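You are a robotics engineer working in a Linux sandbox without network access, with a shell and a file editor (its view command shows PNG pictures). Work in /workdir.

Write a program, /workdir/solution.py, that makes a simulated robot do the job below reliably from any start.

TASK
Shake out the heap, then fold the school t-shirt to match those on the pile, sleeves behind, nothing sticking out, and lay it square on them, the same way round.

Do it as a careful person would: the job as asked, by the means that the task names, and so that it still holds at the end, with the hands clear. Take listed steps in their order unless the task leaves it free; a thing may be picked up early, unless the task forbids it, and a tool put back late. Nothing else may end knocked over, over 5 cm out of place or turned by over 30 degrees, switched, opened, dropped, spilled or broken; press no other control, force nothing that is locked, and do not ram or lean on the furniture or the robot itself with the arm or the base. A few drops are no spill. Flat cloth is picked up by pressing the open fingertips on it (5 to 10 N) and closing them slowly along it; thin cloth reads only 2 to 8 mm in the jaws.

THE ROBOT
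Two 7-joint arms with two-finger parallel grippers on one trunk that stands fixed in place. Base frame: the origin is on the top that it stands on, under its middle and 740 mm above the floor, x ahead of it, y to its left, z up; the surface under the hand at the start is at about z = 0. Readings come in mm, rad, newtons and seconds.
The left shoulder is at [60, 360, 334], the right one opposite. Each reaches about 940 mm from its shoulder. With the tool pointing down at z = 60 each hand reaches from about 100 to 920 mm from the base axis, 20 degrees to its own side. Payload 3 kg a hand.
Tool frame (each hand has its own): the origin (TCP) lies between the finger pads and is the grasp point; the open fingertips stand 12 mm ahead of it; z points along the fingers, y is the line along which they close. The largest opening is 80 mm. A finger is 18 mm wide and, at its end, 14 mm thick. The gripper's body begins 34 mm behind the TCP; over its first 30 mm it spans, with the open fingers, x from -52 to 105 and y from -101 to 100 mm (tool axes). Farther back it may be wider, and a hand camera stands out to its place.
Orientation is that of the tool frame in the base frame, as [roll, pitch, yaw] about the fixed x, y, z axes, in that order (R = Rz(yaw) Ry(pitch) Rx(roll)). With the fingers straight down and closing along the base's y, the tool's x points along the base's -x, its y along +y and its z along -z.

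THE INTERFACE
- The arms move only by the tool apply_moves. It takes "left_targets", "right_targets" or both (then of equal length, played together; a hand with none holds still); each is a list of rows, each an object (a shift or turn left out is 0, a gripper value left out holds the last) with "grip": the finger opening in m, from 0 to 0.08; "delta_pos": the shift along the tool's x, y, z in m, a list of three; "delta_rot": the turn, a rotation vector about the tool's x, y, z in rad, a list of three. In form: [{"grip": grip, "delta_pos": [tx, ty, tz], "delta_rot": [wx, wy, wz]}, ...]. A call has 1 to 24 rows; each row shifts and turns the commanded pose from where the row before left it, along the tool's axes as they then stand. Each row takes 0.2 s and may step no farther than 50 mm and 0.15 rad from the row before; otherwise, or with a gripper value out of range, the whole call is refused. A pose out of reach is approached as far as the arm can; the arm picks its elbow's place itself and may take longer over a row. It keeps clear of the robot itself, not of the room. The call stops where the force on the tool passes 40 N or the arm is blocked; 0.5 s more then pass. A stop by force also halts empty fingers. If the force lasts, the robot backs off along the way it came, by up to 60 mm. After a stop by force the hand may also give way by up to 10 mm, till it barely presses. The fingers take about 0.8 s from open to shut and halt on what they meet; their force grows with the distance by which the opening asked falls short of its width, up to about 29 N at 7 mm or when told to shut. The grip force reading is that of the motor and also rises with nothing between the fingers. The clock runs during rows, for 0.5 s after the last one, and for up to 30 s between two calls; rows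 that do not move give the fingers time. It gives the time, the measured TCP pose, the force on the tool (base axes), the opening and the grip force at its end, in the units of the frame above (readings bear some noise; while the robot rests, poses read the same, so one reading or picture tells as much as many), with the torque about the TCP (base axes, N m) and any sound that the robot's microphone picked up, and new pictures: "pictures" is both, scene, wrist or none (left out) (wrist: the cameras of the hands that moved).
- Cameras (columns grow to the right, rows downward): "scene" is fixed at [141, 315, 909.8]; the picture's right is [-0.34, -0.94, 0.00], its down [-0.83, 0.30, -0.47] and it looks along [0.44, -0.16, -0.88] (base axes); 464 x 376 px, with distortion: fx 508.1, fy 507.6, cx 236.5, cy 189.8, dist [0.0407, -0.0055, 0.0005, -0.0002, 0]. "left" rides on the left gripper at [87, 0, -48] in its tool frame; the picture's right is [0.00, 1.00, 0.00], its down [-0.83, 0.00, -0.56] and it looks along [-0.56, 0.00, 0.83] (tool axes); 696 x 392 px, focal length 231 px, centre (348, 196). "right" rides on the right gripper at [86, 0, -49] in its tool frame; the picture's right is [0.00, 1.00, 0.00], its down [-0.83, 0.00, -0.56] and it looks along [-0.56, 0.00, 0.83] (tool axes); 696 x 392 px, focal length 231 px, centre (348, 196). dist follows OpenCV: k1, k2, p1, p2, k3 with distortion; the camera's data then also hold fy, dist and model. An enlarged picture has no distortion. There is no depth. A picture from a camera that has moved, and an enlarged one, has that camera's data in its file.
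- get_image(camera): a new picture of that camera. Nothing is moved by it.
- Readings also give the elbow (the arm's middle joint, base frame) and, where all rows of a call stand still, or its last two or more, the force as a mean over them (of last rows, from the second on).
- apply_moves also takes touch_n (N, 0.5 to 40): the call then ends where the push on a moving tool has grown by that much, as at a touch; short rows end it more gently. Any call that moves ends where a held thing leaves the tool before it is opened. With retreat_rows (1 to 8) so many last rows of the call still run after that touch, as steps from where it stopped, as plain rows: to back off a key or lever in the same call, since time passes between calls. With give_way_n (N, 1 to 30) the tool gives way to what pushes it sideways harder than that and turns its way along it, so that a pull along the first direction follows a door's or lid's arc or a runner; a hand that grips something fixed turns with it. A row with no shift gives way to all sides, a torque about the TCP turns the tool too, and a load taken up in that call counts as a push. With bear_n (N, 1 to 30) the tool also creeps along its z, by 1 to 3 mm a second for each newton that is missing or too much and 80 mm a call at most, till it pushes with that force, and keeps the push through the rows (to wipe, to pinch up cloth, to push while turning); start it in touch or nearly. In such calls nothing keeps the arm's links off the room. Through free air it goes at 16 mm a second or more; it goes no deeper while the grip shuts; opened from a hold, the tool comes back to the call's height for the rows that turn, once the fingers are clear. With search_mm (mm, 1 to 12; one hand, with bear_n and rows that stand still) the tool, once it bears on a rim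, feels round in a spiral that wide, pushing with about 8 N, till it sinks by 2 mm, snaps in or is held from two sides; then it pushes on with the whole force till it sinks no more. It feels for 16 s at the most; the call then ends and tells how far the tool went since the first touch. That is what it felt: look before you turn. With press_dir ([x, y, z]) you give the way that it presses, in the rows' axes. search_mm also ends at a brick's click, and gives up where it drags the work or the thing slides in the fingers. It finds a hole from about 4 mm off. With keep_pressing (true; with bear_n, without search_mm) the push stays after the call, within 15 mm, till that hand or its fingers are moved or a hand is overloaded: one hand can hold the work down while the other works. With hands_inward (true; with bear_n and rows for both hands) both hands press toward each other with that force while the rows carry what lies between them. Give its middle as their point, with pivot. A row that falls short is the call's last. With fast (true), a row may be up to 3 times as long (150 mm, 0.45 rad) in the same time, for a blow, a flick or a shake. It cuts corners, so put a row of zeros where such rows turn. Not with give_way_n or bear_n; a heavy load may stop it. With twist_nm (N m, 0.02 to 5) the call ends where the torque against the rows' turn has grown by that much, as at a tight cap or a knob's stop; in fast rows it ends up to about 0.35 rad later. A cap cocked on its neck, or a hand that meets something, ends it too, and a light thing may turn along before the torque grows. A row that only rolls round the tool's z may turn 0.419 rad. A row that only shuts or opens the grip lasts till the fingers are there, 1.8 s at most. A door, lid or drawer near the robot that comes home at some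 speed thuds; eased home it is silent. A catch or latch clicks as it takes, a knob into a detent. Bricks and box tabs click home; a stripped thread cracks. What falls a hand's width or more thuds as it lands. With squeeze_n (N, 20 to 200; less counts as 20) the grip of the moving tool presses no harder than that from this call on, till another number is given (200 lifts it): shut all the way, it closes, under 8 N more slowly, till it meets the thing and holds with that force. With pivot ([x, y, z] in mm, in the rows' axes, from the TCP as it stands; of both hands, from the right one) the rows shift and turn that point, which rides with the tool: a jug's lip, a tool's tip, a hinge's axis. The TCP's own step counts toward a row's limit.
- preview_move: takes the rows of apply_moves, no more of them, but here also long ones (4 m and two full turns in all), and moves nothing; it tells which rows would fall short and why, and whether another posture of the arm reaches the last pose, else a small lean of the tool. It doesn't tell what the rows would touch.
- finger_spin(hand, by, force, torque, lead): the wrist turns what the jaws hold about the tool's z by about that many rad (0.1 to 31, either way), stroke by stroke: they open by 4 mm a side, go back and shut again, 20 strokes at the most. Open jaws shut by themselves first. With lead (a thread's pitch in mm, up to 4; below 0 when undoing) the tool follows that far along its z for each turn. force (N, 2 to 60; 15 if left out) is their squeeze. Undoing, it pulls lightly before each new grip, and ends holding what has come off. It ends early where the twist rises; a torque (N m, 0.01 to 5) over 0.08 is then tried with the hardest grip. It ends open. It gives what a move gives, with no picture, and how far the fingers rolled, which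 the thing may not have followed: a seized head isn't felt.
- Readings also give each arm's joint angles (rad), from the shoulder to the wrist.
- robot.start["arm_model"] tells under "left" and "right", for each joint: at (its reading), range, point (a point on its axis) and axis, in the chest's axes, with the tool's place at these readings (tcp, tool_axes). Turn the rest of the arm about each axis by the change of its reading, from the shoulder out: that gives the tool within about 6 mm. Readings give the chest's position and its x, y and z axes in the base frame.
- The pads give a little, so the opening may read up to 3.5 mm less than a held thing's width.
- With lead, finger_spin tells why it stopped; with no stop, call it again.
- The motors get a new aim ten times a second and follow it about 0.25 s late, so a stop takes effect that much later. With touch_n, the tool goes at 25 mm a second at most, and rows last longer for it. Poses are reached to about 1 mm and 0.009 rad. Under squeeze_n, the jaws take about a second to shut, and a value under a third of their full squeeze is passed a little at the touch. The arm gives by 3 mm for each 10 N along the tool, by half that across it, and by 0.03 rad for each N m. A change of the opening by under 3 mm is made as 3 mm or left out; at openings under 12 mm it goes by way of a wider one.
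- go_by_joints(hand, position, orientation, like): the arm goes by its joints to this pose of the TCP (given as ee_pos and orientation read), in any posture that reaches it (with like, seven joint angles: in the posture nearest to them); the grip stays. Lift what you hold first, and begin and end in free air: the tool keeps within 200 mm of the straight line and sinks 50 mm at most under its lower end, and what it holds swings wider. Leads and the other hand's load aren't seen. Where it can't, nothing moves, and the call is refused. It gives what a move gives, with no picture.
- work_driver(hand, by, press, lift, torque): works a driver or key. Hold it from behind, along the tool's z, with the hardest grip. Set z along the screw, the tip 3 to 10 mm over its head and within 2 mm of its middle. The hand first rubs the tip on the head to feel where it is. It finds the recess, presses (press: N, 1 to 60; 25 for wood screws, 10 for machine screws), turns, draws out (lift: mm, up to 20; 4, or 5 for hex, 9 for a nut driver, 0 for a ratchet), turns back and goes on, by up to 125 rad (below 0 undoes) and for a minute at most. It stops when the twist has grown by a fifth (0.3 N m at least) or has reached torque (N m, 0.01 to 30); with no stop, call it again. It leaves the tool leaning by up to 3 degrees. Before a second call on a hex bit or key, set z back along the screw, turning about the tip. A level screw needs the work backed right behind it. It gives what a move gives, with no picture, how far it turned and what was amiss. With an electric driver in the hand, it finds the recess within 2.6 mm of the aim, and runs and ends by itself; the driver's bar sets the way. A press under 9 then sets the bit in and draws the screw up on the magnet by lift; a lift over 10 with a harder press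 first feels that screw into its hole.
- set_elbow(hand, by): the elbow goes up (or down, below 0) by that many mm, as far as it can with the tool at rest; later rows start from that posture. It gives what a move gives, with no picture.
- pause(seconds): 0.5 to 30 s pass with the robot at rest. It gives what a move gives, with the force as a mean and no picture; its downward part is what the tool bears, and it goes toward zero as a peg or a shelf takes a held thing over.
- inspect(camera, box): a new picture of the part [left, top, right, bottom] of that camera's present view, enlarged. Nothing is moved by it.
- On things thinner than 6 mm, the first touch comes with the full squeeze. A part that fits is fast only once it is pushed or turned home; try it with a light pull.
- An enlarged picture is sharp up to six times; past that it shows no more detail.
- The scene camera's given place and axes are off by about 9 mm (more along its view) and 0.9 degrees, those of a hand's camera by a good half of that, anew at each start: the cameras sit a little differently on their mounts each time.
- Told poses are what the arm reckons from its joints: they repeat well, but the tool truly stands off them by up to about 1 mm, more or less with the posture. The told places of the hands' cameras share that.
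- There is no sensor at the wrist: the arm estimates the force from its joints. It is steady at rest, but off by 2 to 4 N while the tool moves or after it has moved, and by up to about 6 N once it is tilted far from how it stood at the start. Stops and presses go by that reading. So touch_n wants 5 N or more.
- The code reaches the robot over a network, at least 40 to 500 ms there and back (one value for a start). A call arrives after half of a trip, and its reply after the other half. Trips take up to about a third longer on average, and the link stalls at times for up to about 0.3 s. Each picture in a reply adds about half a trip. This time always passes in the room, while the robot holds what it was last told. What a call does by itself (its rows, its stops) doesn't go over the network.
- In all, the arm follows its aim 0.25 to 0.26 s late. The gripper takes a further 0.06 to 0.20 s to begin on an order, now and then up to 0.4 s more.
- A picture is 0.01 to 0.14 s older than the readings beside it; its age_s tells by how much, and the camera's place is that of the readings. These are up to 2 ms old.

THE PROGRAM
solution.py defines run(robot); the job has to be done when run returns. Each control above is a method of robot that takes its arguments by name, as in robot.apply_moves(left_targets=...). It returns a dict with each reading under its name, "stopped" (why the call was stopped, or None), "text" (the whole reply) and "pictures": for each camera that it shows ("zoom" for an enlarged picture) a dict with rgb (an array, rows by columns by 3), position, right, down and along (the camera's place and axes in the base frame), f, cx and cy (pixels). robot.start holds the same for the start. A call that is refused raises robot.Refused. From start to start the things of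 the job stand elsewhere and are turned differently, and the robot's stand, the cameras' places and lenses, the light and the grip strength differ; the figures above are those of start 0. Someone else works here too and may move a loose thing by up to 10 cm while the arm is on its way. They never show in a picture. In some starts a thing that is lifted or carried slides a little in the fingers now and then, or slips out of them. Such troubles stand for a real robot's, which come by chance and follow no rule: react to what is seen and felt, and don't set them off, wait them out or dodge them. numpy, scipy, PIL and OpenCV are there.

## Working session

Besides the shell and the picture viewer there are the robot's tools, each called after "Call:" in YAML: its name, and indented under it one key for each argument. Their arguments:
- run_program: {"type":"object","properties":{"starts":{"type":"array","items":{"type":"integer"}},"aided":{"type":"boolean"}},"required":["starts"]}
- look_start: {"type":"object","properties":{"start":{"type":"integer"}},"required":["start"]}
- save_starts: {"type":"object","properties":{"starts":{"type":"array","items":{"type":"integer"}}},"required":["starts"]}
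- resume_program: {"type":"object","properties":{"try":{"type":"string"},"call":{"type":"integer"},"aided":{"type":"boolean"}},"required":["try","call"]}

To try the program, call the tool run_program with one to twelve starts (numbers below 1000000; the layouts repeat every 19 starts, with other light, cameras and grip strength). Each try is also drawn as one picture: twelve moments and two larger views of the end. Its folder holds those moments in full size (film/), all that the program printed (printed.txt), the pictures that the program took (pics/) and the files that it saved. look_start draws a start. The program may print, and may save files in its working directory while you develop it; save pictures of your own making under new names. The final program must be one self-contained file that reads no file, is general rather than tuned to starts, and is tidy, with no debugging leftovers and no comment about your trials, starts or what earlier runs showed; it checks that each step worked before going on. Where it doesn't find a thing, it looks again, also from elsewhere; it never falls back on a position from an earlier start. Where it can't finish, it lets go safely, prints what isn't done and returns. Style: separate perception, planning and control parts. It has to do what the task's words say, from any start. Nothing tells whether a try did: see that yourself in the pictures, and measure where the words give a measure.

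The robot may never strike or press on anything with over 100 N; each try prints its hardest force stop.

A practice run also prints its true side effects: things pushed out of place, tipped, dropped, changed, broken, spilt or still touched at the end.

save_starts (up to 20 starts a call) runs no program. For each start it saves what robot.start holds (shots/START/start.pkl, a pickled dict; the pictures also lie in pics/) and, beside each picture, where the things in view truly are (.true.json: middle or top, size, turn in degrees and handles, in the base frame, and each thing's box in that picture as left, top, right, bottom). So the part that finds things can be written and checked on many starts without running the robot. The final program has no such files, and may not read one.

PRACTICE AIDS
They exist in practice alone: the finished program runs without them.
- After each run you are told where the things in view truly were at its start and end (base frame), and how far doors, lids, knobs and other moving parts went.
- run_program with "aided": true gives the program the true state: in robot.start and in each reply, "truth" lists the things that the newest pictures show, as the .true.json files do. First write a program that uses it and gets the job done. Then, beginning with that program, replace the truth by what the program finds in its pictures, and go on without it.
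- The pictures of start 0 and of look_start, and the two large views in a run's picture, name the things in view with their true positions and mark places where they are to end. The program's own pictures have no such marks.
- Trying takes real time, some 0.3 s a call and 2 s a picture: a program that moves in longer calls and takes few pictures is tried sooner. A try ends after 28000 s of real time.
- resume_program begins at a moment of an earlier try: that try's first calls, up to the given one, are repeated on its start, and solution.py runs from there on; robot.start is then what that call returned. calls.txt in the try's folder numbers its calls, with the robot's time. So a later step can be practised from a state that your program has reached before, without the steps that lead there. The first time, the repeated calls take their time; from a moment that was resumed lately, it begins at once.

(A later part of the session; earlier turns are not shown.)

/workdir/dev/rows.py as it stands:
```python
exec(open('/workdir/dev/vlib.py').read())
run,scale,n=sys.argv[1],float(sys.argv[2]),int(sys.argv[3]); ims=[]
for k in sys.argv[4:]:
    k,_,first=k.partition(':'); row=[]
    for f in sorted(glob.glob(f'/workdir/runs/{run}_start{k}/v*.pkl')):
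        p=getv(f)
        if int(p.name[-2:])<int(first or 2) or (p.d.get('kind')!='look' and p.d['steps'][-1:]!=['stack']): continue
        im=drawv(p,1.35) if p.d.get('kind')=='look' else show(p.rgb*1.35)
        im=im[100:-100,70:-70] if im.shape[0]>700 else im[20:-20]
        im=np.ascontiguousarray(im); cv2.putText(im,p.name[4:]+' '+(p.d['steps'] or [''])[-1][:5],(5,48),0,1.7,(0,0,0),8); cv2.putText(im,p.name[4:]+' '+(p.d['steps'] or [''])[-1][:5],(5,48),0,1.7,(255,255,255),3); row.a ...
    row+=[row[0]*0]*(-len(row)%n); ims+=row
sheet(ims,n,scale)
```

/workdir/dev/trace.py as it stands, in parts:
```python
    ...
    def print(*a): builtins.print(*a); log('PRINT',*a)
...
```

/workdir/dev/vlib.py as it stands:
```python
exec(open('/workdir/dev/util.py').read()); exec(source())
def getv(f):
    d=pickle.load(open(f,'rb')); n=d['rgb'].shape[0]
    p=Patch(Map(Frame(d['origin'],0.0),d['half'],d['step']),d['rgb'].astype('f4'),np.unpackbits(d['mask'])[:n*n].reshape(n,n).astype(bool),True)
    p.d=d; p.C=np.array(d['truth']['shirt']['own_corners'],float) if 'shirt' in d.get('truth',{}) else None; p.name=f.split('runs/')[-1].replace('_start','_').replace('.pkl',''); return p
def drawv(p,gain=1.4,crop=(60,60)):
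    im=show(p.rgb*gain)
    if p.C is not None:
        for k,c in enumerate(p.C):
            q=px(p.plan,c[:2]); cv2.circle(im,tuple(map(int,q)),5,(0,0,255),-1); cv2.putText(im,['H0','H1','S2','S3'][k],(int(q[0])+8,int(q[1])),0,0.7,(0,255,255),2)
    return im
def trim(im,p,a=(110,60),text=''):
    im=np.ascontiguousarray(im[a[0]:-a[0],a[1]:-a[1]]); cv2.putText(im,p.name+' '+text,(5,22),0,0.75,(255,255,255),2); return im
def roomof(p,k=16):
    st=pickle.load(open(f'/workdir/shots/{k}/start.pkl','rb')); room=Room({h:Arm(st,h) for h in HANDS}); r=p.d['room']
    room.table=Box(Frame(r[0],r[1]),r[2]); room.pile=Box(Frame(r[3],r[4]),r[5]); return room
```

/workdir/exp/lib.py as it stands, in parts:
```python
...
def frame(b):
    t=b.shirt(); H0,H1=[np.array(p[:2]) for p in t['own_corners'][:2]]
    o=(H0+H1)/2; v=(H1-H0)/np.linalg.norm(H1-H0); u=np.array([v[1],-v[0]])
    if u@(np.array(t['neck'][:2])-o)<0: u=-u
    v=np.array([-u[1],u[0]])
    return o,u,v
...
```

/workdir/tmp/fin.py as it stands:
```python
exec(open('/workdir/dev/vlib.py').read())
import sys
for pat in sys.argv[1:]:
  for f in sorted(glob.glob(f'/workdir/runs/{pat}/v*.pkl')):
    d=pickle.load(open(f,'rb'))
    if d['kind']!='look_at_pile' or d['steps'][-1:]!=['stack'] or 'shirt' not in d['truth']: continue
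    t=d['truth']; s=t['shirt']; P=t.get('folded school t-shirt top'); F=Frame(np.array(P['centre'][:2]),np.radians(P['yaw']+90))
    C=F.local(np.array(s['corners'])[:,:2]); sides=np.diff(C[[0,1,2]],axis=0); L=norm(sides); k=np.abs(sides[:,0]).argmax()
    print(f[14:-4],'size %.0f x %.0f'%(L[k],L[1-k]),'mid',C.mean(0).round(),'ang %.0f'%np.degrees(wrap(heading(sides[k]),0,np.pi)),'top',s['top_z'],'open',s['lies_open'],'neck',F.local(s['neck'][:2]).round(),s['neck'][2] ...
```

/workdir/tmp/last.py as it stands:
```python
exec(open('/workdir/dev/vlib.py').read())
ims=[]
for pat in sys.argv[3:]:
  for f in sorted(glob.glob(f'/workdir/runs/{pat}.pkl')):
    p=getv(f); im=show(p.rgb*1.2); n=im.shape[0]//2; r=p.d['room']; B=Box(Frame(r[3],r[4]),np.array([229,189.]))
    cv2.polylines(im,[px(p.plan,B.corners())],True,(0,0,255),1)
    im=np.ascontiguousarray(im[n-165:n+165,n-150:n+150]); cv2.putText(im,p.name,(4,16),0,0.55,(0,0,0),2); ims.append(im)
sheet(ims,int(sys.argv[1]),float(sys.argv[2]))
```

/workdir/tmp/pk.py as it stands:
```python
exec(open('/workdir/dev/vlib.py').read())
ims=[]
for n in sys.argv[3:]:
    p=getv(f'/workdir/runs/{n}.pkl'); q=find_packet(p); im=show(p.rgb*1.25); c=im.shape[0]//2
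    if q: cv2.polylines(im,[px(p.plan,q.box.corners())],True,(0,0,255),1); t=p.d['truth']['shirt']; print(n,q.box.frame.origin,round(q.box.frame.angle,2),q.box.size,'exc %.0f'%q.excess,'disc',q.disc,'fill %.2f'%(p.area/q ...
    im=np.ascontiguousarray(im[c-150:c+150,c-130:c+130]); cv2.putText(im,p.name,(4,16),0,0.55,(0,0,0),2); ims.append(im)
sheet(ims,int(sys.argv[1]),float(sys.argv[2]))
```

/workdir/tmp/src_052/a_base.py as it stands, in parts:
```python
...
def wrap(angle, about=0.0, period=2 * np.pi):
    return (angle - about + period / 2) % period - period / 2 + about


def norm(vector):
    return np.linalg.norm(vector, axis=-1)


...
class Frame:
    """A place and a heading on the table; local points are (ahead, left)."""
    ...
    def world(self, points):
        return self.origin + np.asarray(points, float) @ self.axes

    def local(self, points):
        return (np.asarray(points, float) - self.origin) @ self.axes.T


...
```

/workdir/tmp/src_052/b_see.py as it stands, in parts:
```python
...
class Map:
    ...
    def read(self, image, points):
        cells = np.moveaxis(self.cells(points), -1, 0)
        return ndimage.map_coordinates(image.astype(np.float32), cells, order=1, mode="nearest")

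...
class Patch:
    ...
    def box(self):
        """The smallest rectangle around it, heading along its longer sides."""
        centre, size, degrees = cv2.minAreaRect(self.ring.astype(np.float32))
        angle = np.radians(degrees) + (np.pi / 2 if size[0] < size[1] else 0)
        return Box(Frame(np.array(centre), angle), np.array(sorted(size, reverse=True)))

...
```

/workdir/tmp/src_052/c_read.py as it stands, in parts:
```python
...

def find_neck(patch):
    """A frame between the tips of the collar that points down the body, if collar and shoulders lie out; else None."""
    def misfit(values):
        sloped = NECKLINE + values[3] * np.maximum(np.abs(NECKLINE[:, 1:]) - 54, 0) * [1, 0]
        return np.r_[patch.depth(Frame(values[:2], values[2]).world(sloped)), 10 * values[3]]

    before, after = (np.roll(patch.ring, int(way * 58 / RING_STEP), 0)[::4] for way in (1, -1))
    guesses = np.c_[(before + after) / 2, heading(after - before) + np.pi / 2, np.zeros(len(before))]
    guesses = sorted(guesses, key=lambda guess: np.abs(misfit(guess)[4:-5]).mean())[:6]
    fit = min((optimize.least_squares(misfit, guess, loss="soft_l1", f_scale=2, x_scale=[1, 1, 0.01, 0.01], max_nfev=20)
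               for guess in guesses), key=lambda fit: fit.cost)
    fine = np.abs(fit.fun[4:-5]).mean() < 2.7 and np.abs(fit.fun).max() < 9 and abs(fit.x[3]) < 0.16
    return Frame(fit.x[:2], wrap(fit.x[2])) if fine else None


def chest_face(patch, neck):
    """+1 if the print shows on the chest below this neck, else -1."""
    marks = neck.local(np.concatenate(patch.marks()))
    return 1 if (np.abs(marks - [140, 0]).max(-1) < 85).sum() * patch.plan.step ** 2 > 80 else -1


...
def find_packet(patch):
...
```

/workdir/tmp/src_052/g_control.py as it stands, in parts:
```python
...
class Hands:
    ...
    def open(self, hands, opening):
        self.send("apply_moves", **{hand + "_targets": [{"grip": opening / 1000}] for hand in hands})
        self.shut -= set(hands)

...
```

```bash
cd /workdir; cat dev/util.py; cat runs/052_start16/printed.txt | head -40; python3 dev/rows.py 052 0.3 11 0 2 3 5 6 8
```

```text
import cv2,json,glob,numpy as np,sys,os,pickle,time
np.set_printoptions(precision=1, suppress=True, linewidth=170)
def load(f):
    d=json.load(open(f[:-4]+'.json')); p={k:np.array(v) for k,v in d.items() if k in('position','right','down','along','f','cx','cy')}; p['rgb']=cv2.imread(f)[...,::-1]; return p
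def source(): return ''.join(open(f).read() for f in sorted(glob.glob('/workdir/src/*.py')))
def show(rgb): return np.ascontiguousarray(np.clip(rgb,0,255).astype('u1')[::-1,::-1,::-1])
def px(plan,pts):
    c=plan.cells(pts); n=2*plan.half/plan.step
    return np.round(n-c[...,::-1]).astype(np.int32)
def sheet(ims,cols,scale=1,f='/workdir/tmp/m.png'):
    ims=[cv2.resize(i,None,fx=scale,fy=scale,interpolation=cv2.INTER_AREA) for i in ims]
    h=max(i.shape[0] for i in ims); w=max(i.shape[1] for i in ims); out=[]
    for i in ims:
        c=np.zeros((h,w,3),np.uint8); c[:i.shape[0],:i.shape[1]]=i; out.append(c)
    while len(out)%cols: out.append(out[0]*0)
    cv2.imwrite(f,np.vstack([np.hstack(out[i:i+cols]) for i in range(0,len(out),cols)]))
Done: the shirt lies folded on the pile.
```

View /workdir/tmp/m.png

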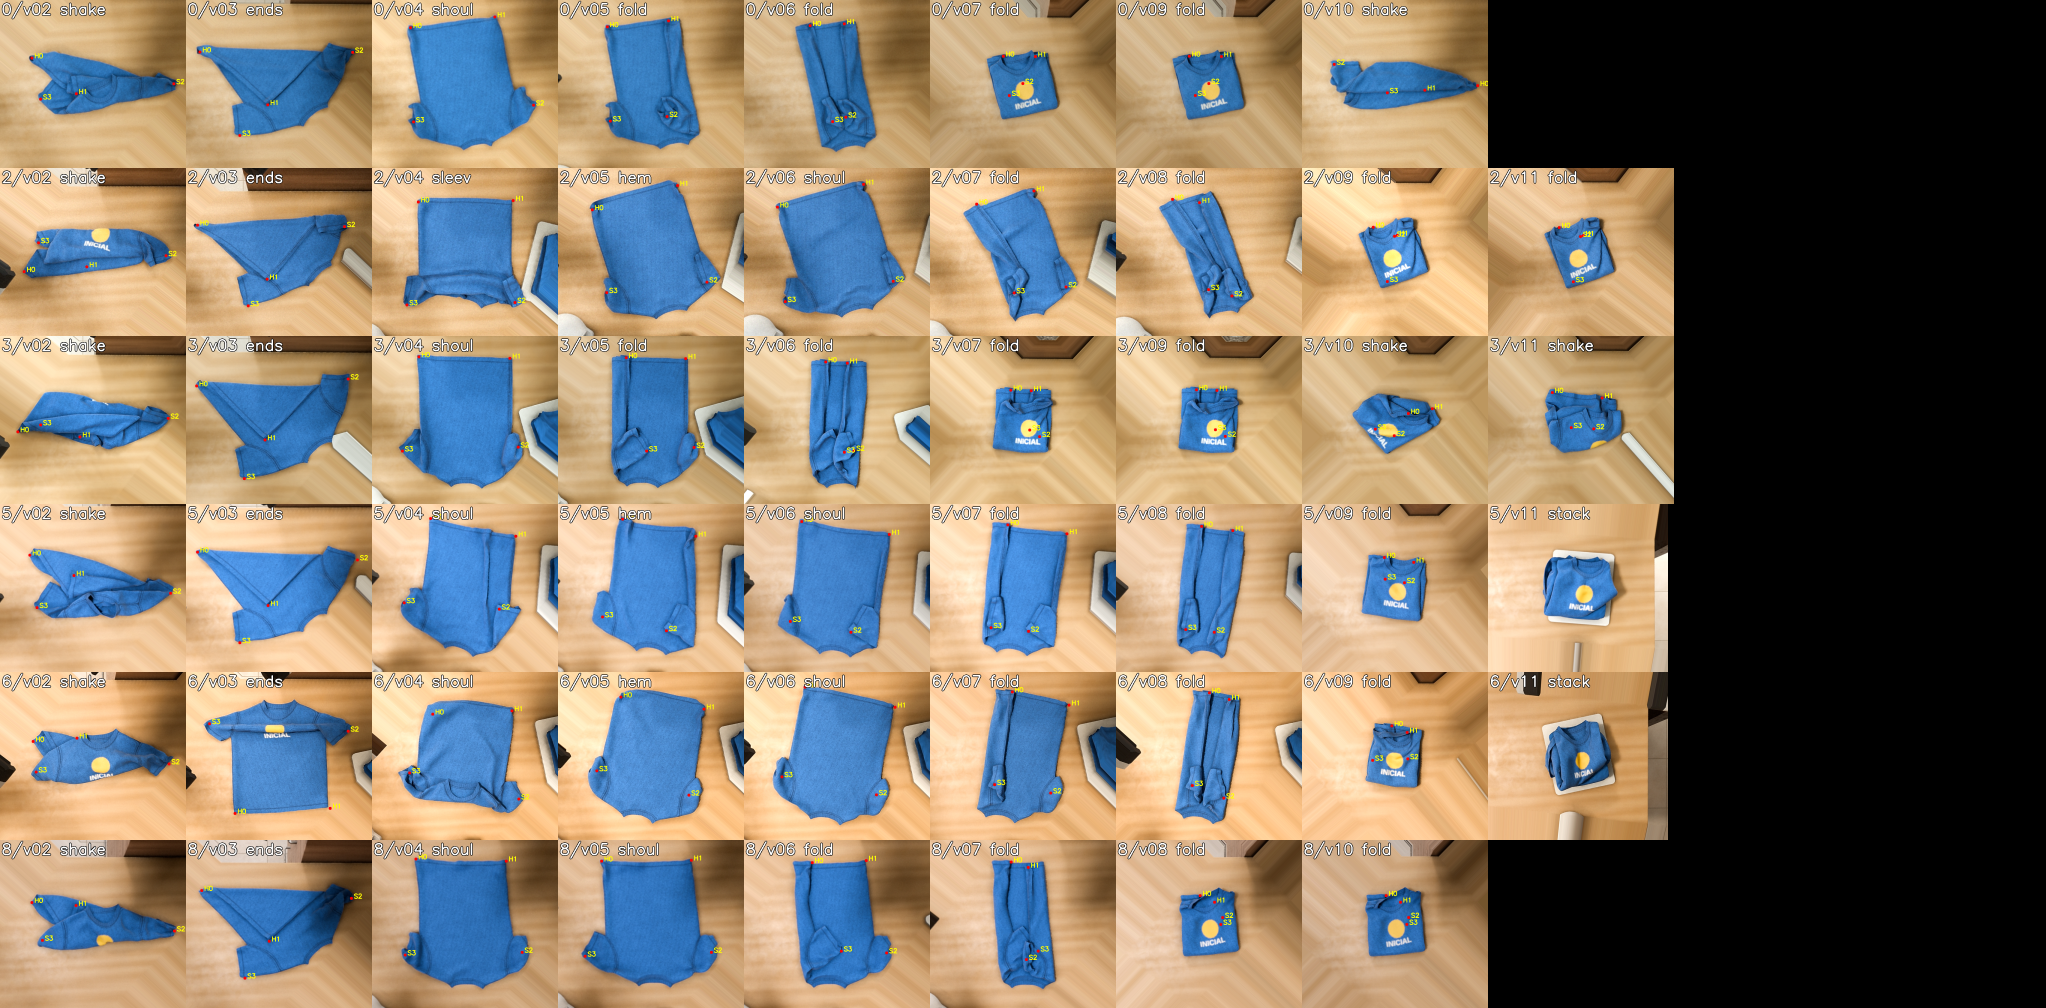

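```bash
cd /workdir; python3 tmp/pk.py 5 1.3 052_start0/v07 052_start2/v09 052_start3/v07 052_start5/v09 052_start6/v09 052_start8/v08 052_start12/v07 052_start14/v08 052_start16/v09 052_start17/v09; cp tmp/m.png tmp/m1.png; python3 tmp/last.py 4 1.3 052_start5/v11 052_start6/v11 052_start16/v11 052_start12/v09; python3 tmp/fin.py '052*'
```

```text
052_start0/v07 [491.4  34.7] 0.23 [210.3 198.1] exc 4 disc [-24.4   0.3] fill 0.96 top 41.0 own [[103.0, 44.0], [78.0, -60.0], [-0.0, 1.0], [-29.0, 54.0]] neck [91. -4.]
052_start2/v09 [429.4 105.8] 0.35 [202.3 181.1] exc 6 disc [-17.7  16.1] fill 0.96 top 43.0 own [[102.0, 40.0], [49.0, -25.0], [49.0, -16.0], [-84.0, 59.0]] neck [91.  9.]
052_start3/v07 [457.2  27. ] -0.07 [211.6 186.7] exc 3 disc [-24.8 -22.2] fill 0.98 top 53.0 own [[98.0, 48.0], [100.0, -20.0], [-50.0, -59.0], [-31.0, -24.0]] neck [ 32. -36.]
052_start5/v09 [473.3 -13.2] -0.11 [205.5 199.6] exc 6 disc [-12.9 -10.9] fill 0.96 top 39.0 own [[95.0, 46.0], [90.0, -53.0], [19.0, -30.0], [24.0, 35.0]] neck [ 91. -24.]
052_start6/v09 [469.3 -43. ] -0.12 [203.4 171.3] exc 1 disc [-16.9  -1.4] fill 0.95 top 49.0 own [[97.0, 21.0], [81.0, -32.0], [-6.0, -44.0], [-25.0, 72.0]] neck [59. -6.]
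052_start8/v08 [442.3  26.2] 0.07 [210.6 183.2] exc 8 disc [-20.3  -3.6] fill 0.96 top 50.0 own [[93.0, 22.0], [67.0, -24.0], [14.0, -47.0], [-8.0, -40.0]] neck [88. -1.]
052_start12/v07 [435.1  24.4] 0.08 [209.3 199.6] exc 1 disc [-22.9   0.8] fill 0.96 top 46.0 own [[98.0, 25.0], [69.0, -44.0], [11.0, 5.0], [-28.0, 51.0]] neck [99. -4.]
052_start14/v08 [495.6  -1.5] 0.06 [209.8 187.4] exc 8 disc [-14.7   5.3] fill 0.99 top 46.0 own [[97.0, 36.0], [82.0, -39.0], [9.0, -79.0], [-16.0, 48.0]] neck [100.   6.]
052_start16/v09 [479.1  28.5] 0.08 [214.  206.1] exc 4 disc [-14.4   3.8] fill 0.93 top 43.0 own [[93.0, 27.0], [86.0, -38.0], [-0.0, -50.0], [-60.0, 95.0]] neck [98. 16.]
052_start17/v09 [444.5 -26.8] -0.15 [204.  188.4] exc 6 disc [-15.4  -7.8] fill 0.99 top 40.0 own [[98.0, 38.0], [86.0, -41.0], [17.0, -42.0], [-18.0, 46.0]] neck [ 94. -16.]
052_start12/v09 size 232 x 114 mid [-27. -10.] ang -63 top 114.0 open 0.26 neck [ 22. -85.] 56.0 own [[69.0, 54.0], [-22.0, 105.0], [-17.0, -106.0], [-70.0, 47.0]] pile err [-1.  2.] -0.4
052_start16/v11 size 204 x 178 mid [-12. -12.] ang 3 top 86.0 open 0.3 neck [91. 19.] 73.0 own [[86.0, 19.0], [88.0, -42.0], [-15.0, -52.0], [-79.0, 96.0]] pile err [-1.  1.] -0.2
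052_start5/v11 size 174 x 195 mid [12.  9.] ang -3 top 94.0 open 0.28 neck [ 86. -20.] 51.0 own [[90.0, 51.0], [-11.0, 123.0], [-79.0, -14.0], [-6.0, 12.0]] pile err [0. 1.] 0.7
052_start6/v11 size 161 x 212 mid [-15.  18.] ang 19 top 119.0 open 0.25 neck [89.  2.] 51.0 own [[91.0, 37.0], [-11.0, 134.0], [-45.0, -92.0], [-35.0, 67.0]] pile err [-2. -1.] 0.2
```

View /workdir/tmp/m1.png

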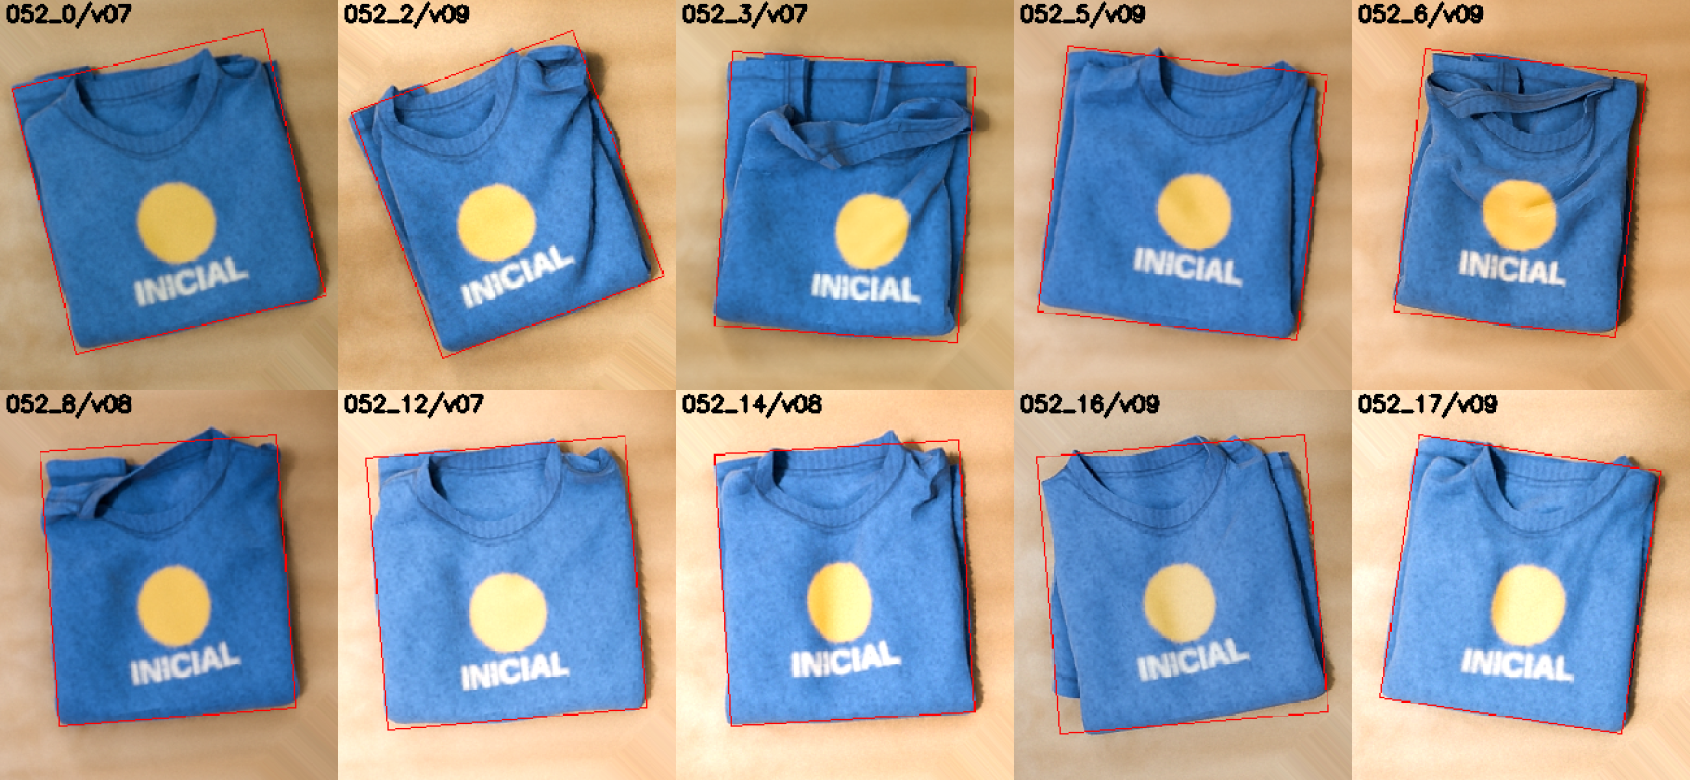

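View /workdir/tmp/m.png

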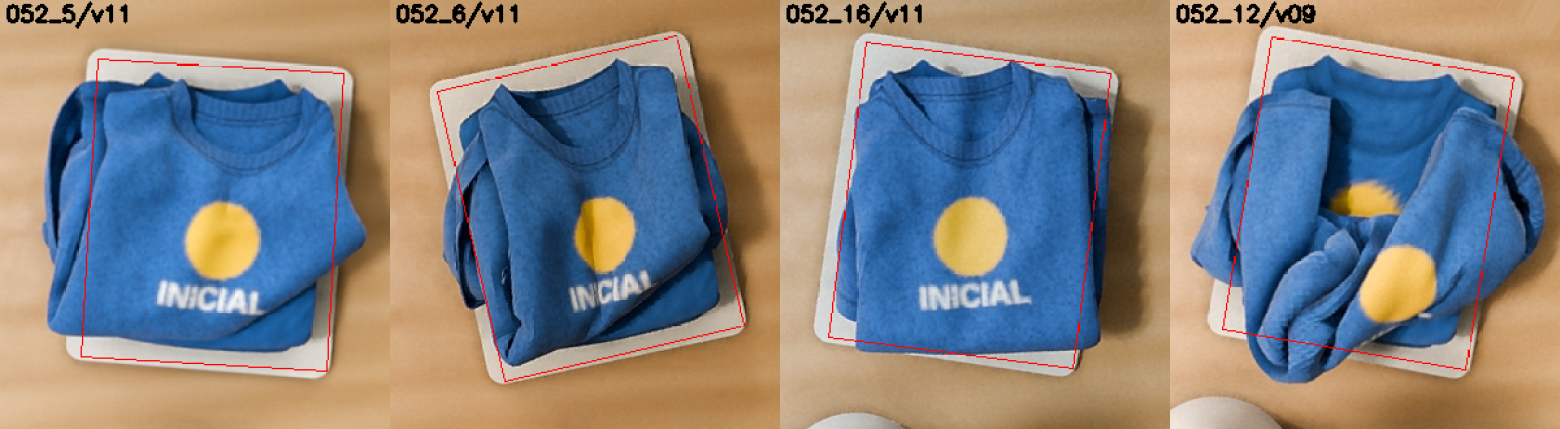

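```bash
cd /workdir; cat > tmp/t21.py <<'E'
exec(open('/workdir/dev/vlib.py').read())
for n in '052_start0/v07 052_start2/v09 052_start3/v07 052_start5/v09 052_start6/v09 052_start8/v08 052_start12/v07 052_start14/v08 052_start16/v09 052_start17/v09'.split():
    p=getv(f'/workdir/runs/{n}.pkl'); q=find_packet(p); t=p.d['truth']['shirt']; C=q.box.frame.local(np.array(t['corners'])[:,:2])
    print(n,q.box.size,C.round().tolist(),{k:v for k,v in t.items() if k not in('corners','own_corners','box','name')})
print(p.d['truth'].keys()); print([v for k,v in p.d['truth'].items() if k!='shirt'])
E
python3 tmp/t21.py; grep -v '^#' runs/052_start16/log.txt | tail -32 | cut -c1-330
```

```text
052_start0/v07 [210.3 198.1] [[-106.0, -95.0], [80.0, -108.0], [105.0, 95.0], [-101.0, 89.0]] {'centre': [481.0, 30.0, 14.0], 'top_z': 41.0, 'lies_open': 0.28, 'neck': [581.0, 52.0, 14.0]}
052_start2/v09 [202.3 181.1] [[-101.0, -84.0], [79.0, -90.0], [96.0, 90.0], [-100.0, 77.0]] {'centre': [422.0, 99.0, 15.0], 'top_z': 43.0, 'lies_open': 0.25, 'neck': [512.0, 146.0, 8.0]}
052_start3/v07 [211.6 186.7] [[106.0, -89.0], [94.0, 97.0], [-97.0, 92.0], [-94.0, -93.0]] {'centre': [442.0, 24.0, 14.0], 'top_z': 53.0, 'lies_open': 0.27, 'neck': [487.0, -11.0, 36.0]}
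052_start5/v09 [205.5 199.6] [[88.0, -98.0], [95.0, 96.0], [-94.0, 98.0], [-100.0, -100.0]] {'centre': [465.0, -18.0, 13.0], 'top_z': 39.0, 'lies_open': 0.28, 'neck': [561.0, -47.0, 9.0]}
052_start6/v09 [203.4 171.3] [[90.0, -79.0], [99.0, 75.0], [-94.0, 85.0], [-98.0, -87.0]] {'centre': [461.0, -44.0, 15.0], 'top_z': 49.0, 'lies_open': 0.24, 'neck': [527.0, -56.0, 34.0]}
052_start8/v08 [210.6 183.2] [[-99.0, -93.0], [86.0, -92.0], [93.0, 84.0], [-101.0, 88.0]] {'centre': [434.0, 19.0, 14.0], 'top_z': 50.0, 'lies_open': 0.25, 'neck': [530.0, 32.0, 33.0]}
052_start12/v07 [209.3 199.6] [[-100.0, -101.0], [93.0, -84.0], [102.0, 87.0], [-94.0, 94.0]] {'centre': [424.0, 22.0, 14.0], 'top_z': 46.0, 'lies_open': 0.27, 'neck': [534.0, 29.0, 18.0]}
052_start14/v08 [209.8 187.4] [[-105.0, -92.0], [83.0, -93.0], [94.0, 93.0], [-103.0, 94.0]] {'centre': [487.0, -2.0, 14.0], 'top_z': 46.0, 'lies_open': 0.26, 'neck': [595.0, 11.0, 15.0]}
052_start16/v09 [214.  206.1] [[-92.0, -105.0], [93.0, -95.0], [82.0, 97.0], [-110.0, 80.0]] {'centre': [470.0, 24.0, 14.0], 'top_z': 43.0, 'lies_open': 0.28, 'neck': [575.0, 53.0, 22.0]}
052_start17/v09 [204.  188.4] [[94.0, -94.0], [95.0, 92.0], [-99.0, 89.0], [-99.0, -100.0]] {'centre': [437.0, -29.0, 13.0], 'top_z': 40.0, 'lies_open': 0.27, 'neck': [535.0, -56.0, 9.0]}
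dict_keys(['shirt', 'dial', 'kitchen timer', 'empty can', 'folded school t-shirt top', 'folded school t-shirt low', 'laundry board', 'kitchen scale', 'gadget drawer', 'tub drawer'])
[{'name': 'dial', 'centre': [750.0, -190.0, 208.0], 'moves': 'turns', 'axis': [0.0, 0.0, -1.0], 'pivot': [750.0, -190.0, 199.0], 'now': 0.0, 'shut_open': [0.0, 355.0]}, {'name': 'kitchen timer', 'centre': [750.0, -190.0, 177.0], 'size': [62.0, 62.0, 34.0], 'yaw': 0.0, 'tilt': 0, 'foot_top_z': [160.0, 195.0]}, {'name': 'empty can', 'centre': [920.0, -150.0, 219.0], 'size': [66.0, 66.0, 118.0], 'yaw': 0.0, 'tilt': 0, 'foot_top_z': [160.0, 278.0]}, {'name': 'folded school t-shirt', 'centre': [266.0, -524.0, 39.0], 'size': [189.0, 229.0, 21.0], 'yaw': -97.0, 'tilt': 0, 'foot_top_z': [29.0, 50.0]}, {'name': 'folded school t-shirt', 'centre': [264.0, -526.0, 18.0], 'size': [189.0, 229.0, 21.0], 'yaw': -100.0, 'tilt': 0, 'foot_top_z': [6.0, 30.0]}, {'name': 'laundry board', 'centre': [264.0, -520.0, 4.0], 'size': [230.0, 270.0, 8.0], 'yaw': -99.0, 'tilt': 0, 'foot_top_z': [0.0, 8.0]}, {'name': 'kitchen scale', 'centre': [780.0, -450.0, 169.0], 'size': [170.0, 220.0, 18.0], 'yaw': 0.0, 'tilt': 0, 'foot_top_z': [160.0, 178.0]}, {'name': 'gadget drawer', 'centre': [910.0, -295.0, -4.0], 'handles': [[910.0, -71.0, 60.0]], 'moves': 'slides', 'axis': [0.0, 1.0, 0.0], 'now': 0.0, 'shut_open': [0.0, 390.0]}, {'name': 'tub drawer', 'centre': [910.0, -291.0, -245.0], 'handles': [[910.0, -71.0, -135.0]], 'moves': 'slides', 'axis': [0.0, 1.0, 0.0], 'now': 0.0, 'shut_open': [0.0, 390.0]}]
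   LINE 1 90.90285707022069 edges [158.1 159.4 159.1 157.9 157.5 158.4 176.5 191.8 189.5 175.9] [158.9 159.2 158.7 158.  158.  157.  155.5 166.8 164.5 156.8]
   plan_side_fold 0.1s (15, {'left': array([561.4, 180.6,  15. ,   0.2,   0. ,   0. ]), 'right': array([229.4, 148.5,  15. ,   0.2,   0. ,   0. ])})
LOOK v07 look(10,) call 98 t=231 after ['fold'] area 103461
   shirt [[596.0, 92.0, 25.0], [624.0, -106.0, 9.0], [334.0, -145.0, 12.0], [249.0, 78.0, 15.0]] neck [181.0, -13.0, 2.0] open 0.71 top 34.0 c [383.0, -4.0, 7.0] [('top', [315.0, -460.0], None), ('low', [313.0, -463.0], None)]
   realign 0.0s (array([602.6,  52.3]), np.float64(0.14), 429, array([96.1, 96.2, 95.5, 94.1, 92.8, 91.7, 88.5, 86.8, 88.3, 81.8]), array([157.2, 158.8, 158.9, 158.7, 159. , 158.3, 164.4, 168.4, 167.2, 143.6]))
   LINE -1 90.12827551624844 edges [96.1 96.  95.2 94.1 92.8 92.1 89.7 87.  86.6 85.6] [158.1 159.  158.7 158.7 159.  158.5 158.6 168.8 167.3 159.3]
   plan_side_fold 0.1s (15, {'left': array([598. , -83.6,  15. ,   0.1,   0. ,   0. ]), 'right': array([ 285.1, -136.4,   15. ,    3.3,    0. ,    0. ])})
LOOK v08 look(10,) call 109 t=255 after ['fold'] area 76628
   shirt [[598.0, 87.0, 25.0], [601.0, 19.0, 14.0], [302.0, -91.0, 29.0], [250.0, 78.0, 16.0]] neck [181.0, -13.0, 2.0] open 0.53 top 34.0 c [381.0, 15.0, 8.0] [('top', [315.0, -460.0], None), ('low', [313.0, -463.0], None)]
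   realign 0.0s (array([603.7,  53.5]), np.float64(0.16), 429, array([90.6, 91.9, 92.7, 92.4, 92.1, 92.1, 89.6, 88.6, 90.4, 84.2]), array([87.9, 92. , 93.2, 93.3, 93.3, 91.5, 88.3, 98.3, 86.9, 85.5]))
   plan_half_fold 0.1s (8, {'left': array([[207.6,  61.4],
       [163.1,  54.4]]), 'right': array([[230.8, -76.7],
       [186.4, -83.7]])})
LOOK v09 look(10,) call 118 t=280 after ['fold'] area 40995
   shirt [[570.0, 63.0, 23.0], [568.0, -2.0, 9.0], [483.0, -21.0, 17.0], [411.0, 118.0, 1.0]] neck [575.0, 53.0, 22.0] open 0.28 top 43.0 c [470.0, 24.0, 14.0] [('top', [315.0, -460.0], None), ('low', [313.0, -463.0], None)]
   PACKET [479.1  28.5] 4.8 [214.  206.1] excess 4 disc [-14.4   3.8] fill 0.93 []
LOOK v10 look_at_pile(45.0,) call 121 t=285 after ['fold'] area 36643
   shirt [[570.0, 63.0, 23.0], [568.0, -2.0, 9.0], [483.0, -21.0, 17.0], [411.0, 118.0, 1.0]] neck [575.0, 53.0, 22.0] open 0.28 top 43.0 c [470.0, 24.0, 14.0] [('top', [315.0, -460.0], None), ('low', [313.0, -463.0], None)]
   PACKET [ 314.2 -459.3] -7.2 [213.8 177.9] excess 4 disc [-13.5   1.6] fill 0.96 []
   plan_lift 0.0s (4, {'left': array([542.1, 115.1,  21. ,   4.8,   0. ,   0. ]), 'right': array([555.6, -46.4,  21. ,   1.7,   0. ,   0. ])}, np.float64(176.95645812012455))
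   plan_lay_on_pile 0.9s 9
    left hand would fall short: row 16 (row 16: the arm would meet the other arm; short by 14.0 mm and 0.035 rad; another posture of the arm reaches the last pose)
   PREVIEW False {'left': [228.17, -367.13, 236.96, -1.69, 0.21, -0.56], 'right': [207.83, -527.45, 236.96, 1.44, 0.0, 0.0]}
    every row is in reach
   PREVIEW True {'left': [228.17, -367.13, 236.96, -1.69, 0.21, -0.56], 'right': [207.83, -527.45, 236.96, 1.44, 0.13, 0.15]}
   HANGING H0[-93  21 263] H1[-80 -36 256] S2[-93 -48 163] S3[-121   94   98] N[-105   21  272] C[-105   -7  162] top 285.0
   ONPILE H0[87 18 67] H1[ 89 -42  61] S2[-14 -53  65] S3[-79  95  38] N[92 19 73] C[-18  -8  63] top 86.0
LOOK v11 look_at_pile(62.0,) call 145 t=335 after ['stack'] area 41933
   shirt [[403.0, -452.0, 67.0], [397.0, -512.0, 61.0], [294.0, -510.0, 65.0], [248.0, -355.0, 38.0]] neck [408.0, -452.0, 73.0] open 0.3 top 86.0 c [295.0, -465.0, 63.0] [('top', [315.0, -460.0], None), ('low', [313.0, -463.0], None)]
   PACKET [ 308.7 -464.4] -6.0 [223.2 201.8] excess 7 disc [-18.7   2.5] fill 0.93 []
PRINT Done: the shirt lies folded on the pile.
END
```

```bash
cd /workdir; cat > tmp/t22.py <<'E'
exec(open('/workdir/dev/vlib.py').read())
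src=open('/workdir/src/c_read.py').read(); body=src[src.index('def find_neck'):src.index('def chest_face')].replace('find_neck','fn').replace('return Frame(fit.x[:2], wrap(fit.x[2])) if fine else None','return fit')
exec(body)
rows=[]
for f in sorted(glob.glob('/workdir/runs/05[012]_start*/v*.pkl')):
    p=getv(f)
    if p.d.get('kind')!='look' or p.C is None or p.area<50000 or p.d['steps'][-1:]==['fold']: continue
    fit=fn(p); err=norm(Frame(fit.x[:2],fit.x[2]).world([12,0])-p.d['truth']['shirt']['neck'][:2])
    rows.append((np.abs(fit.fun[4:-5]).mean(),p.name,p.d['steps'][-1:],round(p.area),np.abs(fit.fun[:-1]).max(),np.abs(fit.fun[2:-3]).max(),fit.x[3],err,find_neck(p) is not None))
for r in sorted(rows): print('%.1f %s %s %d max %.1f inner %.1f slope %.2f err %.0f %s'%r)
E
python3 tmp/t22.py
```

```text
0.7 051_2/v09 ['hem'] 132679 max 1.9 inner 1.4 slope -0.04 err 6 True
0.8 051_12/v03 ['ends'] 100893 max 2.0 inner 2.0 slope -0.08 err 6 True
0.8 051_2/v07 ['ends'] 91542 max 2.1 inner 2.1 slope 0.01 err 4 True
0.9 052_6/v05 ['hem'] 130113 max 2.6 inner 2.6 slope -0.03 err 5 True
0.9 052_6/v06 ['shoulders'] 133558 max 5.8 inner 3.2 slope 0.05 err 5 True
0.9 051_6/v07 ['hem'] 128568 max 1.7 inner 1.7 slope -0.03 err 8 True
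0.9 052_3/v04 ['shoulders'] 135688 max 11.1 inner 2.5 slope 0.01 err 5 False
0.9 052_6/v03 ['ends'] 120872 max 4.5 inner 1.8 slope -0.04 err 7 True
0.9 051_8/v11 ['hem'] 132936 max 2.3 inner 2.3 slope 0.03 err 6 True
1.0 051_14/v05 ['hem'] 137423 max 2.3 inner 2.1 slope 0.01 err 5 True
1.0 051_4/v05 ['hem'] 138233 max 2.0 inner 2.0 slope -0.02 err 6 True
1.0 051_8/v07 ['ends'] 101256 max 2.9 inner 2.3 slope -0.02 err 2 True
1.0 051_5/v05 ['hem'] 127618 max 1.8 inner 1.8 slope 0.03 err 8 True
1.0 051_10/v07 ['hem'] 128638 max 3.9 inner 2.4 slope 0.02 err 8 True
1.0 051_0/v07 ['hem'] 120230 max 2.2 inner 2.1 slope -0.02 err 4 True
1.0 052_5/v03 ['ends'] 102034 max 2.8 inner 2.8 slope -0.06 err 9 True
1.1 051_16/v03 ['ends'] 96731 max 4.1 inner 3.2 slope 0.02 err 6 True
1.1 051_5/v03 ['ends'] 102070 max 2.8 inner 2.8 slope -0.03 err 8 True
1.1 051_5/v06 ['sleeves'] 133554 max 3.0 inner 3.0 slope 0.05 err 9 True
1.1 051_6/v05 ['hem'] 126021 max 5.7 inner 2.5 slope 0.04 err 8 True
1.1 051_8/v09 ['ends'] 104238 max 2.6 inner 2.6 slope -0.01 err 4 True
1.1 051_14/v03 ['ends'] 130989 max 4.7 inner 3.2 slope -0.08 err 0 True
1.1 052_14/v03 ['ends'] 96551 max 2.7 inner 2.7 slope 0.03 err 3 True
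1.1 052_2/v05 ['hem'] 134462 max 2.1 inner 2.1 slope -0.00 err 8 True
1.1 051_10/v04 ['sleeves'] 93754 max 23.9 inner 15.9 slope 0.06 err 7 False
1.2 052_5/v06 ['shoulders'] 124508 max 3.6 inner 3.6 slope 0.01 err 6 True
1.2 052_8/v03 ['ends'] 96229 max 3.1 inner 3.1 slope 0.00 err 7 True
1.2 051_10/v06 ['sleeves'] 130579 max 2.7 inner 2.7 slope 0.04 err 10 True
1.2 051_16/v07 ['ends'] 79162 max 3.7 inner 2.4 slope -0.04 err 2 True
1.2 051_0/v06 ['sleeves'] 124773 max 2.3 inner 2.3 slope -0.00 err 5 True
1.2 052_5/v05 ['hem'] 119609 max 4.4 inner 2.5 slope -0.07 err 5 True
1.2 052_17/v05 ['hem'] 134673 max 3.3 inner 3.3 slope -0.04 err 7 True
1.2 051_10/v03 ['ends'] 93776 max 4.3 inner 4.3 slope 0.03 err 9 True
1.2 051_6/v06 ['sleeves'] 127810 max 2.8 inner 2.8 slope 0.03 err 11 True
1.2 052_18/v03 ['ends'] 136371 max 3.2 inner 3.2 slope -0.01 err 1 True
1.2 052_2/v06 ['shoulders'] 132493 max 4.9 inner 2.5 slope 0.00 err 9 True
1.3 051_10/v09 ['ends'] 83259 max 2.9 inner 2.9 slope -0.07 err 6 True
1.3 052_17/v06 ['shoulders'] 139343 max 2.8 inner 2.8 slope -0.04 err 10 True
1.3 051_0/v05 ['hem'] 133081 max 3.6 inner 3.6 slope 0.02 err 3 True
1.3 051_3/v05 ['hem'] 131697 max 2.9 inner 2.9 slope -0.00 err 9 True
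1.3 052_18/v05 ['hem'] 133791 max 2.5 inner 2.5 slope -0.00 err 5 True
1.3 051_10/v05 ['hem'] 127026 max 3.2 inner 2.5 slope 0.02 err 8 True
1.3 052_8/v05 ['shoulders'] 135078 max 4.4 inner 4.4 slope -0.01 err 6 True
1.4 051_16/v05 ['hem'] 134569 max 2.8 inner 2.8 slope -0.01 err 7 True
1.4 052_8/v04 ['shoulders'] 133093 max 3.8 inner 2.5 slope 0.00 err 6 True
1.4 051_8/v03 ['ends'] 96026 max 3.8 inner 3.0 slope 0.04 err 5 True
1.4 051_8/v05 ['hem'] 131783 max 2.1 inner 2.1 slope -0.00 err 8 True
1.4 051_6/v03 ['ends'] 94725 max 3.1 inner 3.1 slope 0.04 err 7 True
1.5 051_2/v05 ['hem'] 134852 max 3.5 inner 3.5 slope -0.04 err 8 True
1.5 052_14/v05 ['hem'] 136076 max 3.0 inner 3.0 slope -0.03 err 5 True
1.6 051_0/v08 ['sleeves'] 135875 max 2.8 inner 2.8 slope -0.02 err 6 True
1.6 052_18/v04 ['shoulders'] 118959 max 3.6 inner 3.6 slope -0.58 err 72 False
1.6 051_0/v04 ['sleeves'] 133055 max 3.6 inner 3.6 slope 0.01 err 3 True
1.7 052_12/v03 ['ends'] 100982 max 3.6 inner 3.6 slope -0.02 err 9 True
1.8 051_12/v05 ['hem'] 131923 max 3.2 inner 3.2 slope -0.01 err 11 True
1.8 052_0/v03 ['ends'] 97166 max 3.9 inner 3.9 slope 0.01 err 7 True
1.8 052_3/v03 ['ends'] 105703 max 3.9 inner 3.9 slope -0.04 err 3 True
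1.9 051_5/v04 ['sleeves'] 103320 max 8.2 inner 8.2 slope -0.68 err 58 False
1.9 051_8/v08 ['shake'] 57589 max 5.7 inner 4.7 slope -0.64 err 159 False
1.9 052_16/v05 ['hem'] 125877 max 4.2 inner 4.2 slope -0.01 err 10 True
1.9 052_3/v02 ['shake'] 58227 max 3.8 inner 3.8 slope -0.46 err 153 False
2.0 051_3/v04 ['sleeves'] 102600 max 28.7 inner 3.7 slope -0.02 err 7 False
2.0 051_16/v06 ['shake'] 55672 max 4.9 inner 4.9 slope -0.62 err 148 False
2.0 051_4/v11 ['sleeves'] 103653 max 24.2 inner 6.8 slope 0.05 err 8 False
2.1 051_14/v02 ['shake'] 53054 max 7.3 inner 4.1 slope -0.29 err 122 False
2.2 052_6/v04 ['shoulders'] 108637 max 6.4 inner 6.4 slope -0.55 err 60 False
2.2 051_17/v08 ['shake'] 51911 max 7.6 inner 3.9 slope -0.04 err 5 True
2.3 052_18/v02 ['shake'] 57932 max 7.9 inner 4.7 slope -0.41 err 125 False
2.4 052_17/v04 ['sleeves'] 121670 max 11.3 inner 11.3 slope -0.66 err 55 False
2.4 052_5/v02 ['shake'] 69127 max 5.0 inner 5.0 slope -0.43 err 48 False
2.4 051_17/v07 ['shake'] 53075 max 16.1 inner 3.7 slope -0.08 err 4 False
2.4 051_2/v03 ['ends'] 96606 max 7.1 inner 7.1 slope -0.48 err 74 False
2.4 052_16/v04 ['hem'] 120959 max 12.3 inner 5.2 slope -0.58 err 253 False
2.5 051_17/v02 ['shake'] 60244 max 6.4 inner 6.4 slope -0.08 err 8 True
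2.5 052_9/v06 ['shake'] 60438 max 9.7 inner 9.7 slope -0.38 err 112 False
2.5 052_0/v02 ['shake'] 58597 max 13.9 inner 13.9 slope -0.58 err 120 False
2.5 051_5/v02 ['shake'] 65860 max 11.1 inner 9.1 slope -0.60 err 121 False
2.5 052_9/v04 ['shake'] 59201 max 6.2 inner 6.2 slope -0.12 err 4 True
2.6 051_3/v03 ['ends'] 96088 max 5.1 inner 5.1 slope 0.01 err 6 True
2.6 052_12/v04 ['shoulders'] 129165 max 5.4 inner 5.3 slope 0.18 err 105 False
2.6 051_12/v02 ['shake'] 63033 max 4.5 inner 4.5 slope -0.39 err 84 False
2.6 052_16/v06 ['shoulders'] 133443 max 4.9 inner 4.9 slope 0.07 err 10 True
2.6 052_2/v04 ['sleeves'] 112818 max 14.1 inner 7.7 slope -0.69 err 184 False
2.6 051_4/v10 ['ends'] 98851 max 6.9 inner 6.9 slope 0.01 err 13 True
2.7 052_9/v02 ['shake'] 51384 max 8.3 inner 8.3 slope -0.36 err 30 False
2.7 052_9/v07 ['ends'] 59280 max 9.6 inner 9.6 slope -0.35 err 112 False
2.7 051_17/v04 ['shake'] 64760 max 11.8 inner 4.9 slope 0.03 err 6 False
2.8 051_2/v06 ['shake'] 63939 max 11.8 inner 6.5 slope -0.39 err 183 False
2.8 052_0/v10 ['shake'] 55498 max 14.6 inner 12.5 slope -0.51 err 118 False
2.8 051_17/v03 ['shake'] 56321 max 6.8 inner 6.8 slope -0.53 err 68 False
2.8 051_8/v02 ['shake'] 50607 max 6.7 inner 6.7 slope -0.48 err 13 False
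2.9 051_4/v09 ['sleeves'] 73004 max 22.6 inner 13.1 slope -0.54 err 258 False
3.0 051_10/v10 ['sleeves'] 106427 max 15.9 inner 10.2 slope -0.60 err 43 False
3.0 051_0/v02 ['shake'] 64768 max 8.1 inner 8.1 slope -0.07 err 2 False
3.0 051_4/v08 ['sleeves'] 65661 max 9.3 inner 9.3 slope -0.78 err 82 False
3.0 052_14/v04 ['shoulders'] 139710 max 5.7 inner 5.7 slope -0.01 err 8 False
3.2 051_16/v04 ['sleeves'] 124950 max 18.6 inner 6.7 slope -0.44 err 382 False
3.2 052_2/v03 ['ends'] 87686 max 9.0 inner 9.0 slope -0.22 err 106 False
3.3 051_6/v02 ['shake'] 50296 max 7.5 inner 7.5 slope -0.42 err 12 False
3.3 052_5/v04 ['shoulders'] 123140 max 10.8 inner 7.2 slope -0.17 err 107 False
3.3 051_16/v08 ['sleeves'] 101802 max 33.8 inner 7.6 slope -0.50 err 153 False
3.3 051_4/v07 ['ends'] 81312 max 7.5 inner 7.5 slope -0.51 err 306 False
3.3 052_2/v02 ['shake'] 55705 max 22.2 inner 6.6 slope -0.43 err 76 False
3.3 052_17/v02 ['shake'] 61699 max 10.8 inner 10.8 slope -0.16 err 22 False
3.3 051_14/v11 ['ends'] 79550 max 19.9 inner 14.4 slope -0.39 err 392 False
3.3 052_0/v04 ['shoulders'] 135555 max 7.8 inner 7.8 slope 0.01 err 6 False
3.4 051_16/v10 ['ends'] 122424 max 8.0 inner 8.0 slope -0.42 err 278 False
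3.4 051_17/v05 ['shake'] 57635 max 16.8 inner 10.5 slope -0.48 err 121 False
3.4 052_9/v05 ['shoulders'] 59597 max 9.7 inner 9.7 slope -0.18 err 14 False
3.4 051_3/v02 ['shake'] 58902 max 11.0 inner 8.1 slope -0.36 err 130 False
3.4 051_8/v06 ['shake'] 73789 max 17.4 inner 11.9 slope -0.32 err 74 False
3.5 051_8/v10 ['sleeves'] 129754 max 10.0 inner 10.0 slope 0.04 err 17 False
3.6 051_14/v10 ['shake'] 60103 max 6.9 inner 6.1 slope -0.32 err 123 False
3.7 052_8/v02 ['shake'] 52985 max 7.4 inner 7.4 slope -0.31 err 106 False
3.7 052_16/v03 ['ends'] 118699 max 29.7 inner 7.2 slope -0.40 err 238 False
3.7 051_4/v03 ['ends'] 112099 max 9.2 inner 9.2 slope -0.42 err 309 False
3.7 051_4/v02 ['shake'] 55356 max 14.0 inner 9.3 slope 0.01 err 107 False
3.7 051_10/v08 ['shake'] 61223 max 9.4 inner 9.4 slope -0.44 err 65 False
3.8 051_4/v04 ['sleeves'] 91156 max 12.5 inner 9.7 slope -0.57 err 171 False
3.9 051_17/v06 ['shake'] 60348 max 15.0 inner 15.0 slope -0.53 err 112 False
3.9 051_12/v04 ['sleeves'] 111195 max 10.3 inner 10.3 slope -0.47 err 105 False
3.9 051_3/v12 ['shake'] 53559 max 9.5 inner 9.5 slope -0.33 err 132 False
3.9 051_10/v02 ['shake'] 52961 max 7.9 inner 7.9 slope -0.20 err 104 False
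4.0 051_8/v04 ['sleeves'] 109730 max 10.2 inner 9.3 slope -0.44 err 91 False
4.1 052_14/v02 ['shake'] 51738 max 12.7 inner 12.7 slope -0.61 err 16 False
4.1 051_16/v09 ['shake'] 56867 max 23.1 inner 23.1 slope -0.02 err 78 False
4.1 051_0/v03 ['ends'] 94720 max 11.5 inner 11.5 slope -0.56 err 210 False
4.2 051_14/v04 ['sleeves'] 108429 max 11.4 inner 11.4 slope -0.44 err 124 False
4.2 051_16/v02 ['shake'] 52324 max 12.1 inner 10.7 slope -0.03 err 102 False
4.2 051_2/v04 ['sleeves'] 90470 max 18.8 inner 18.8 slope -0.59 err 190 False
4.3 052_16/v02 ['shake'] 54044 max 25.8 inner 10.8 slope -0.33 err 101 False
4.3 051_6/v04 ['sleeves'] 109440 max 10.6 inner 10.6 slope -0.40 err 112 False
4.3 051_3/v13 ['shake'] 51372 max 11.9 inner 11.9 slope -0.36 err 122 False
4.5 051_2/v08 ['sleeves'] 106880 max 12.9 inner 12.9 slope -0.62 err 200 False
4.6 052_17/v03 ['ends'] 97887 max 14.8 inner 14.0 slope -0.59 err 216 False
4.6 052_12/v02 ['shake'] 63620 max 14.2 inner 14.2 slope -0.56 err 124 False
4.8 052_6/v02 ['shake'] 53269 max 11.0 inner 11.0 slope -0.03 err 106 False
5.3 051_3/v11 ['shake'] 53557 max 31.8 inner 13.8 slope -0.18 err 159 False
```

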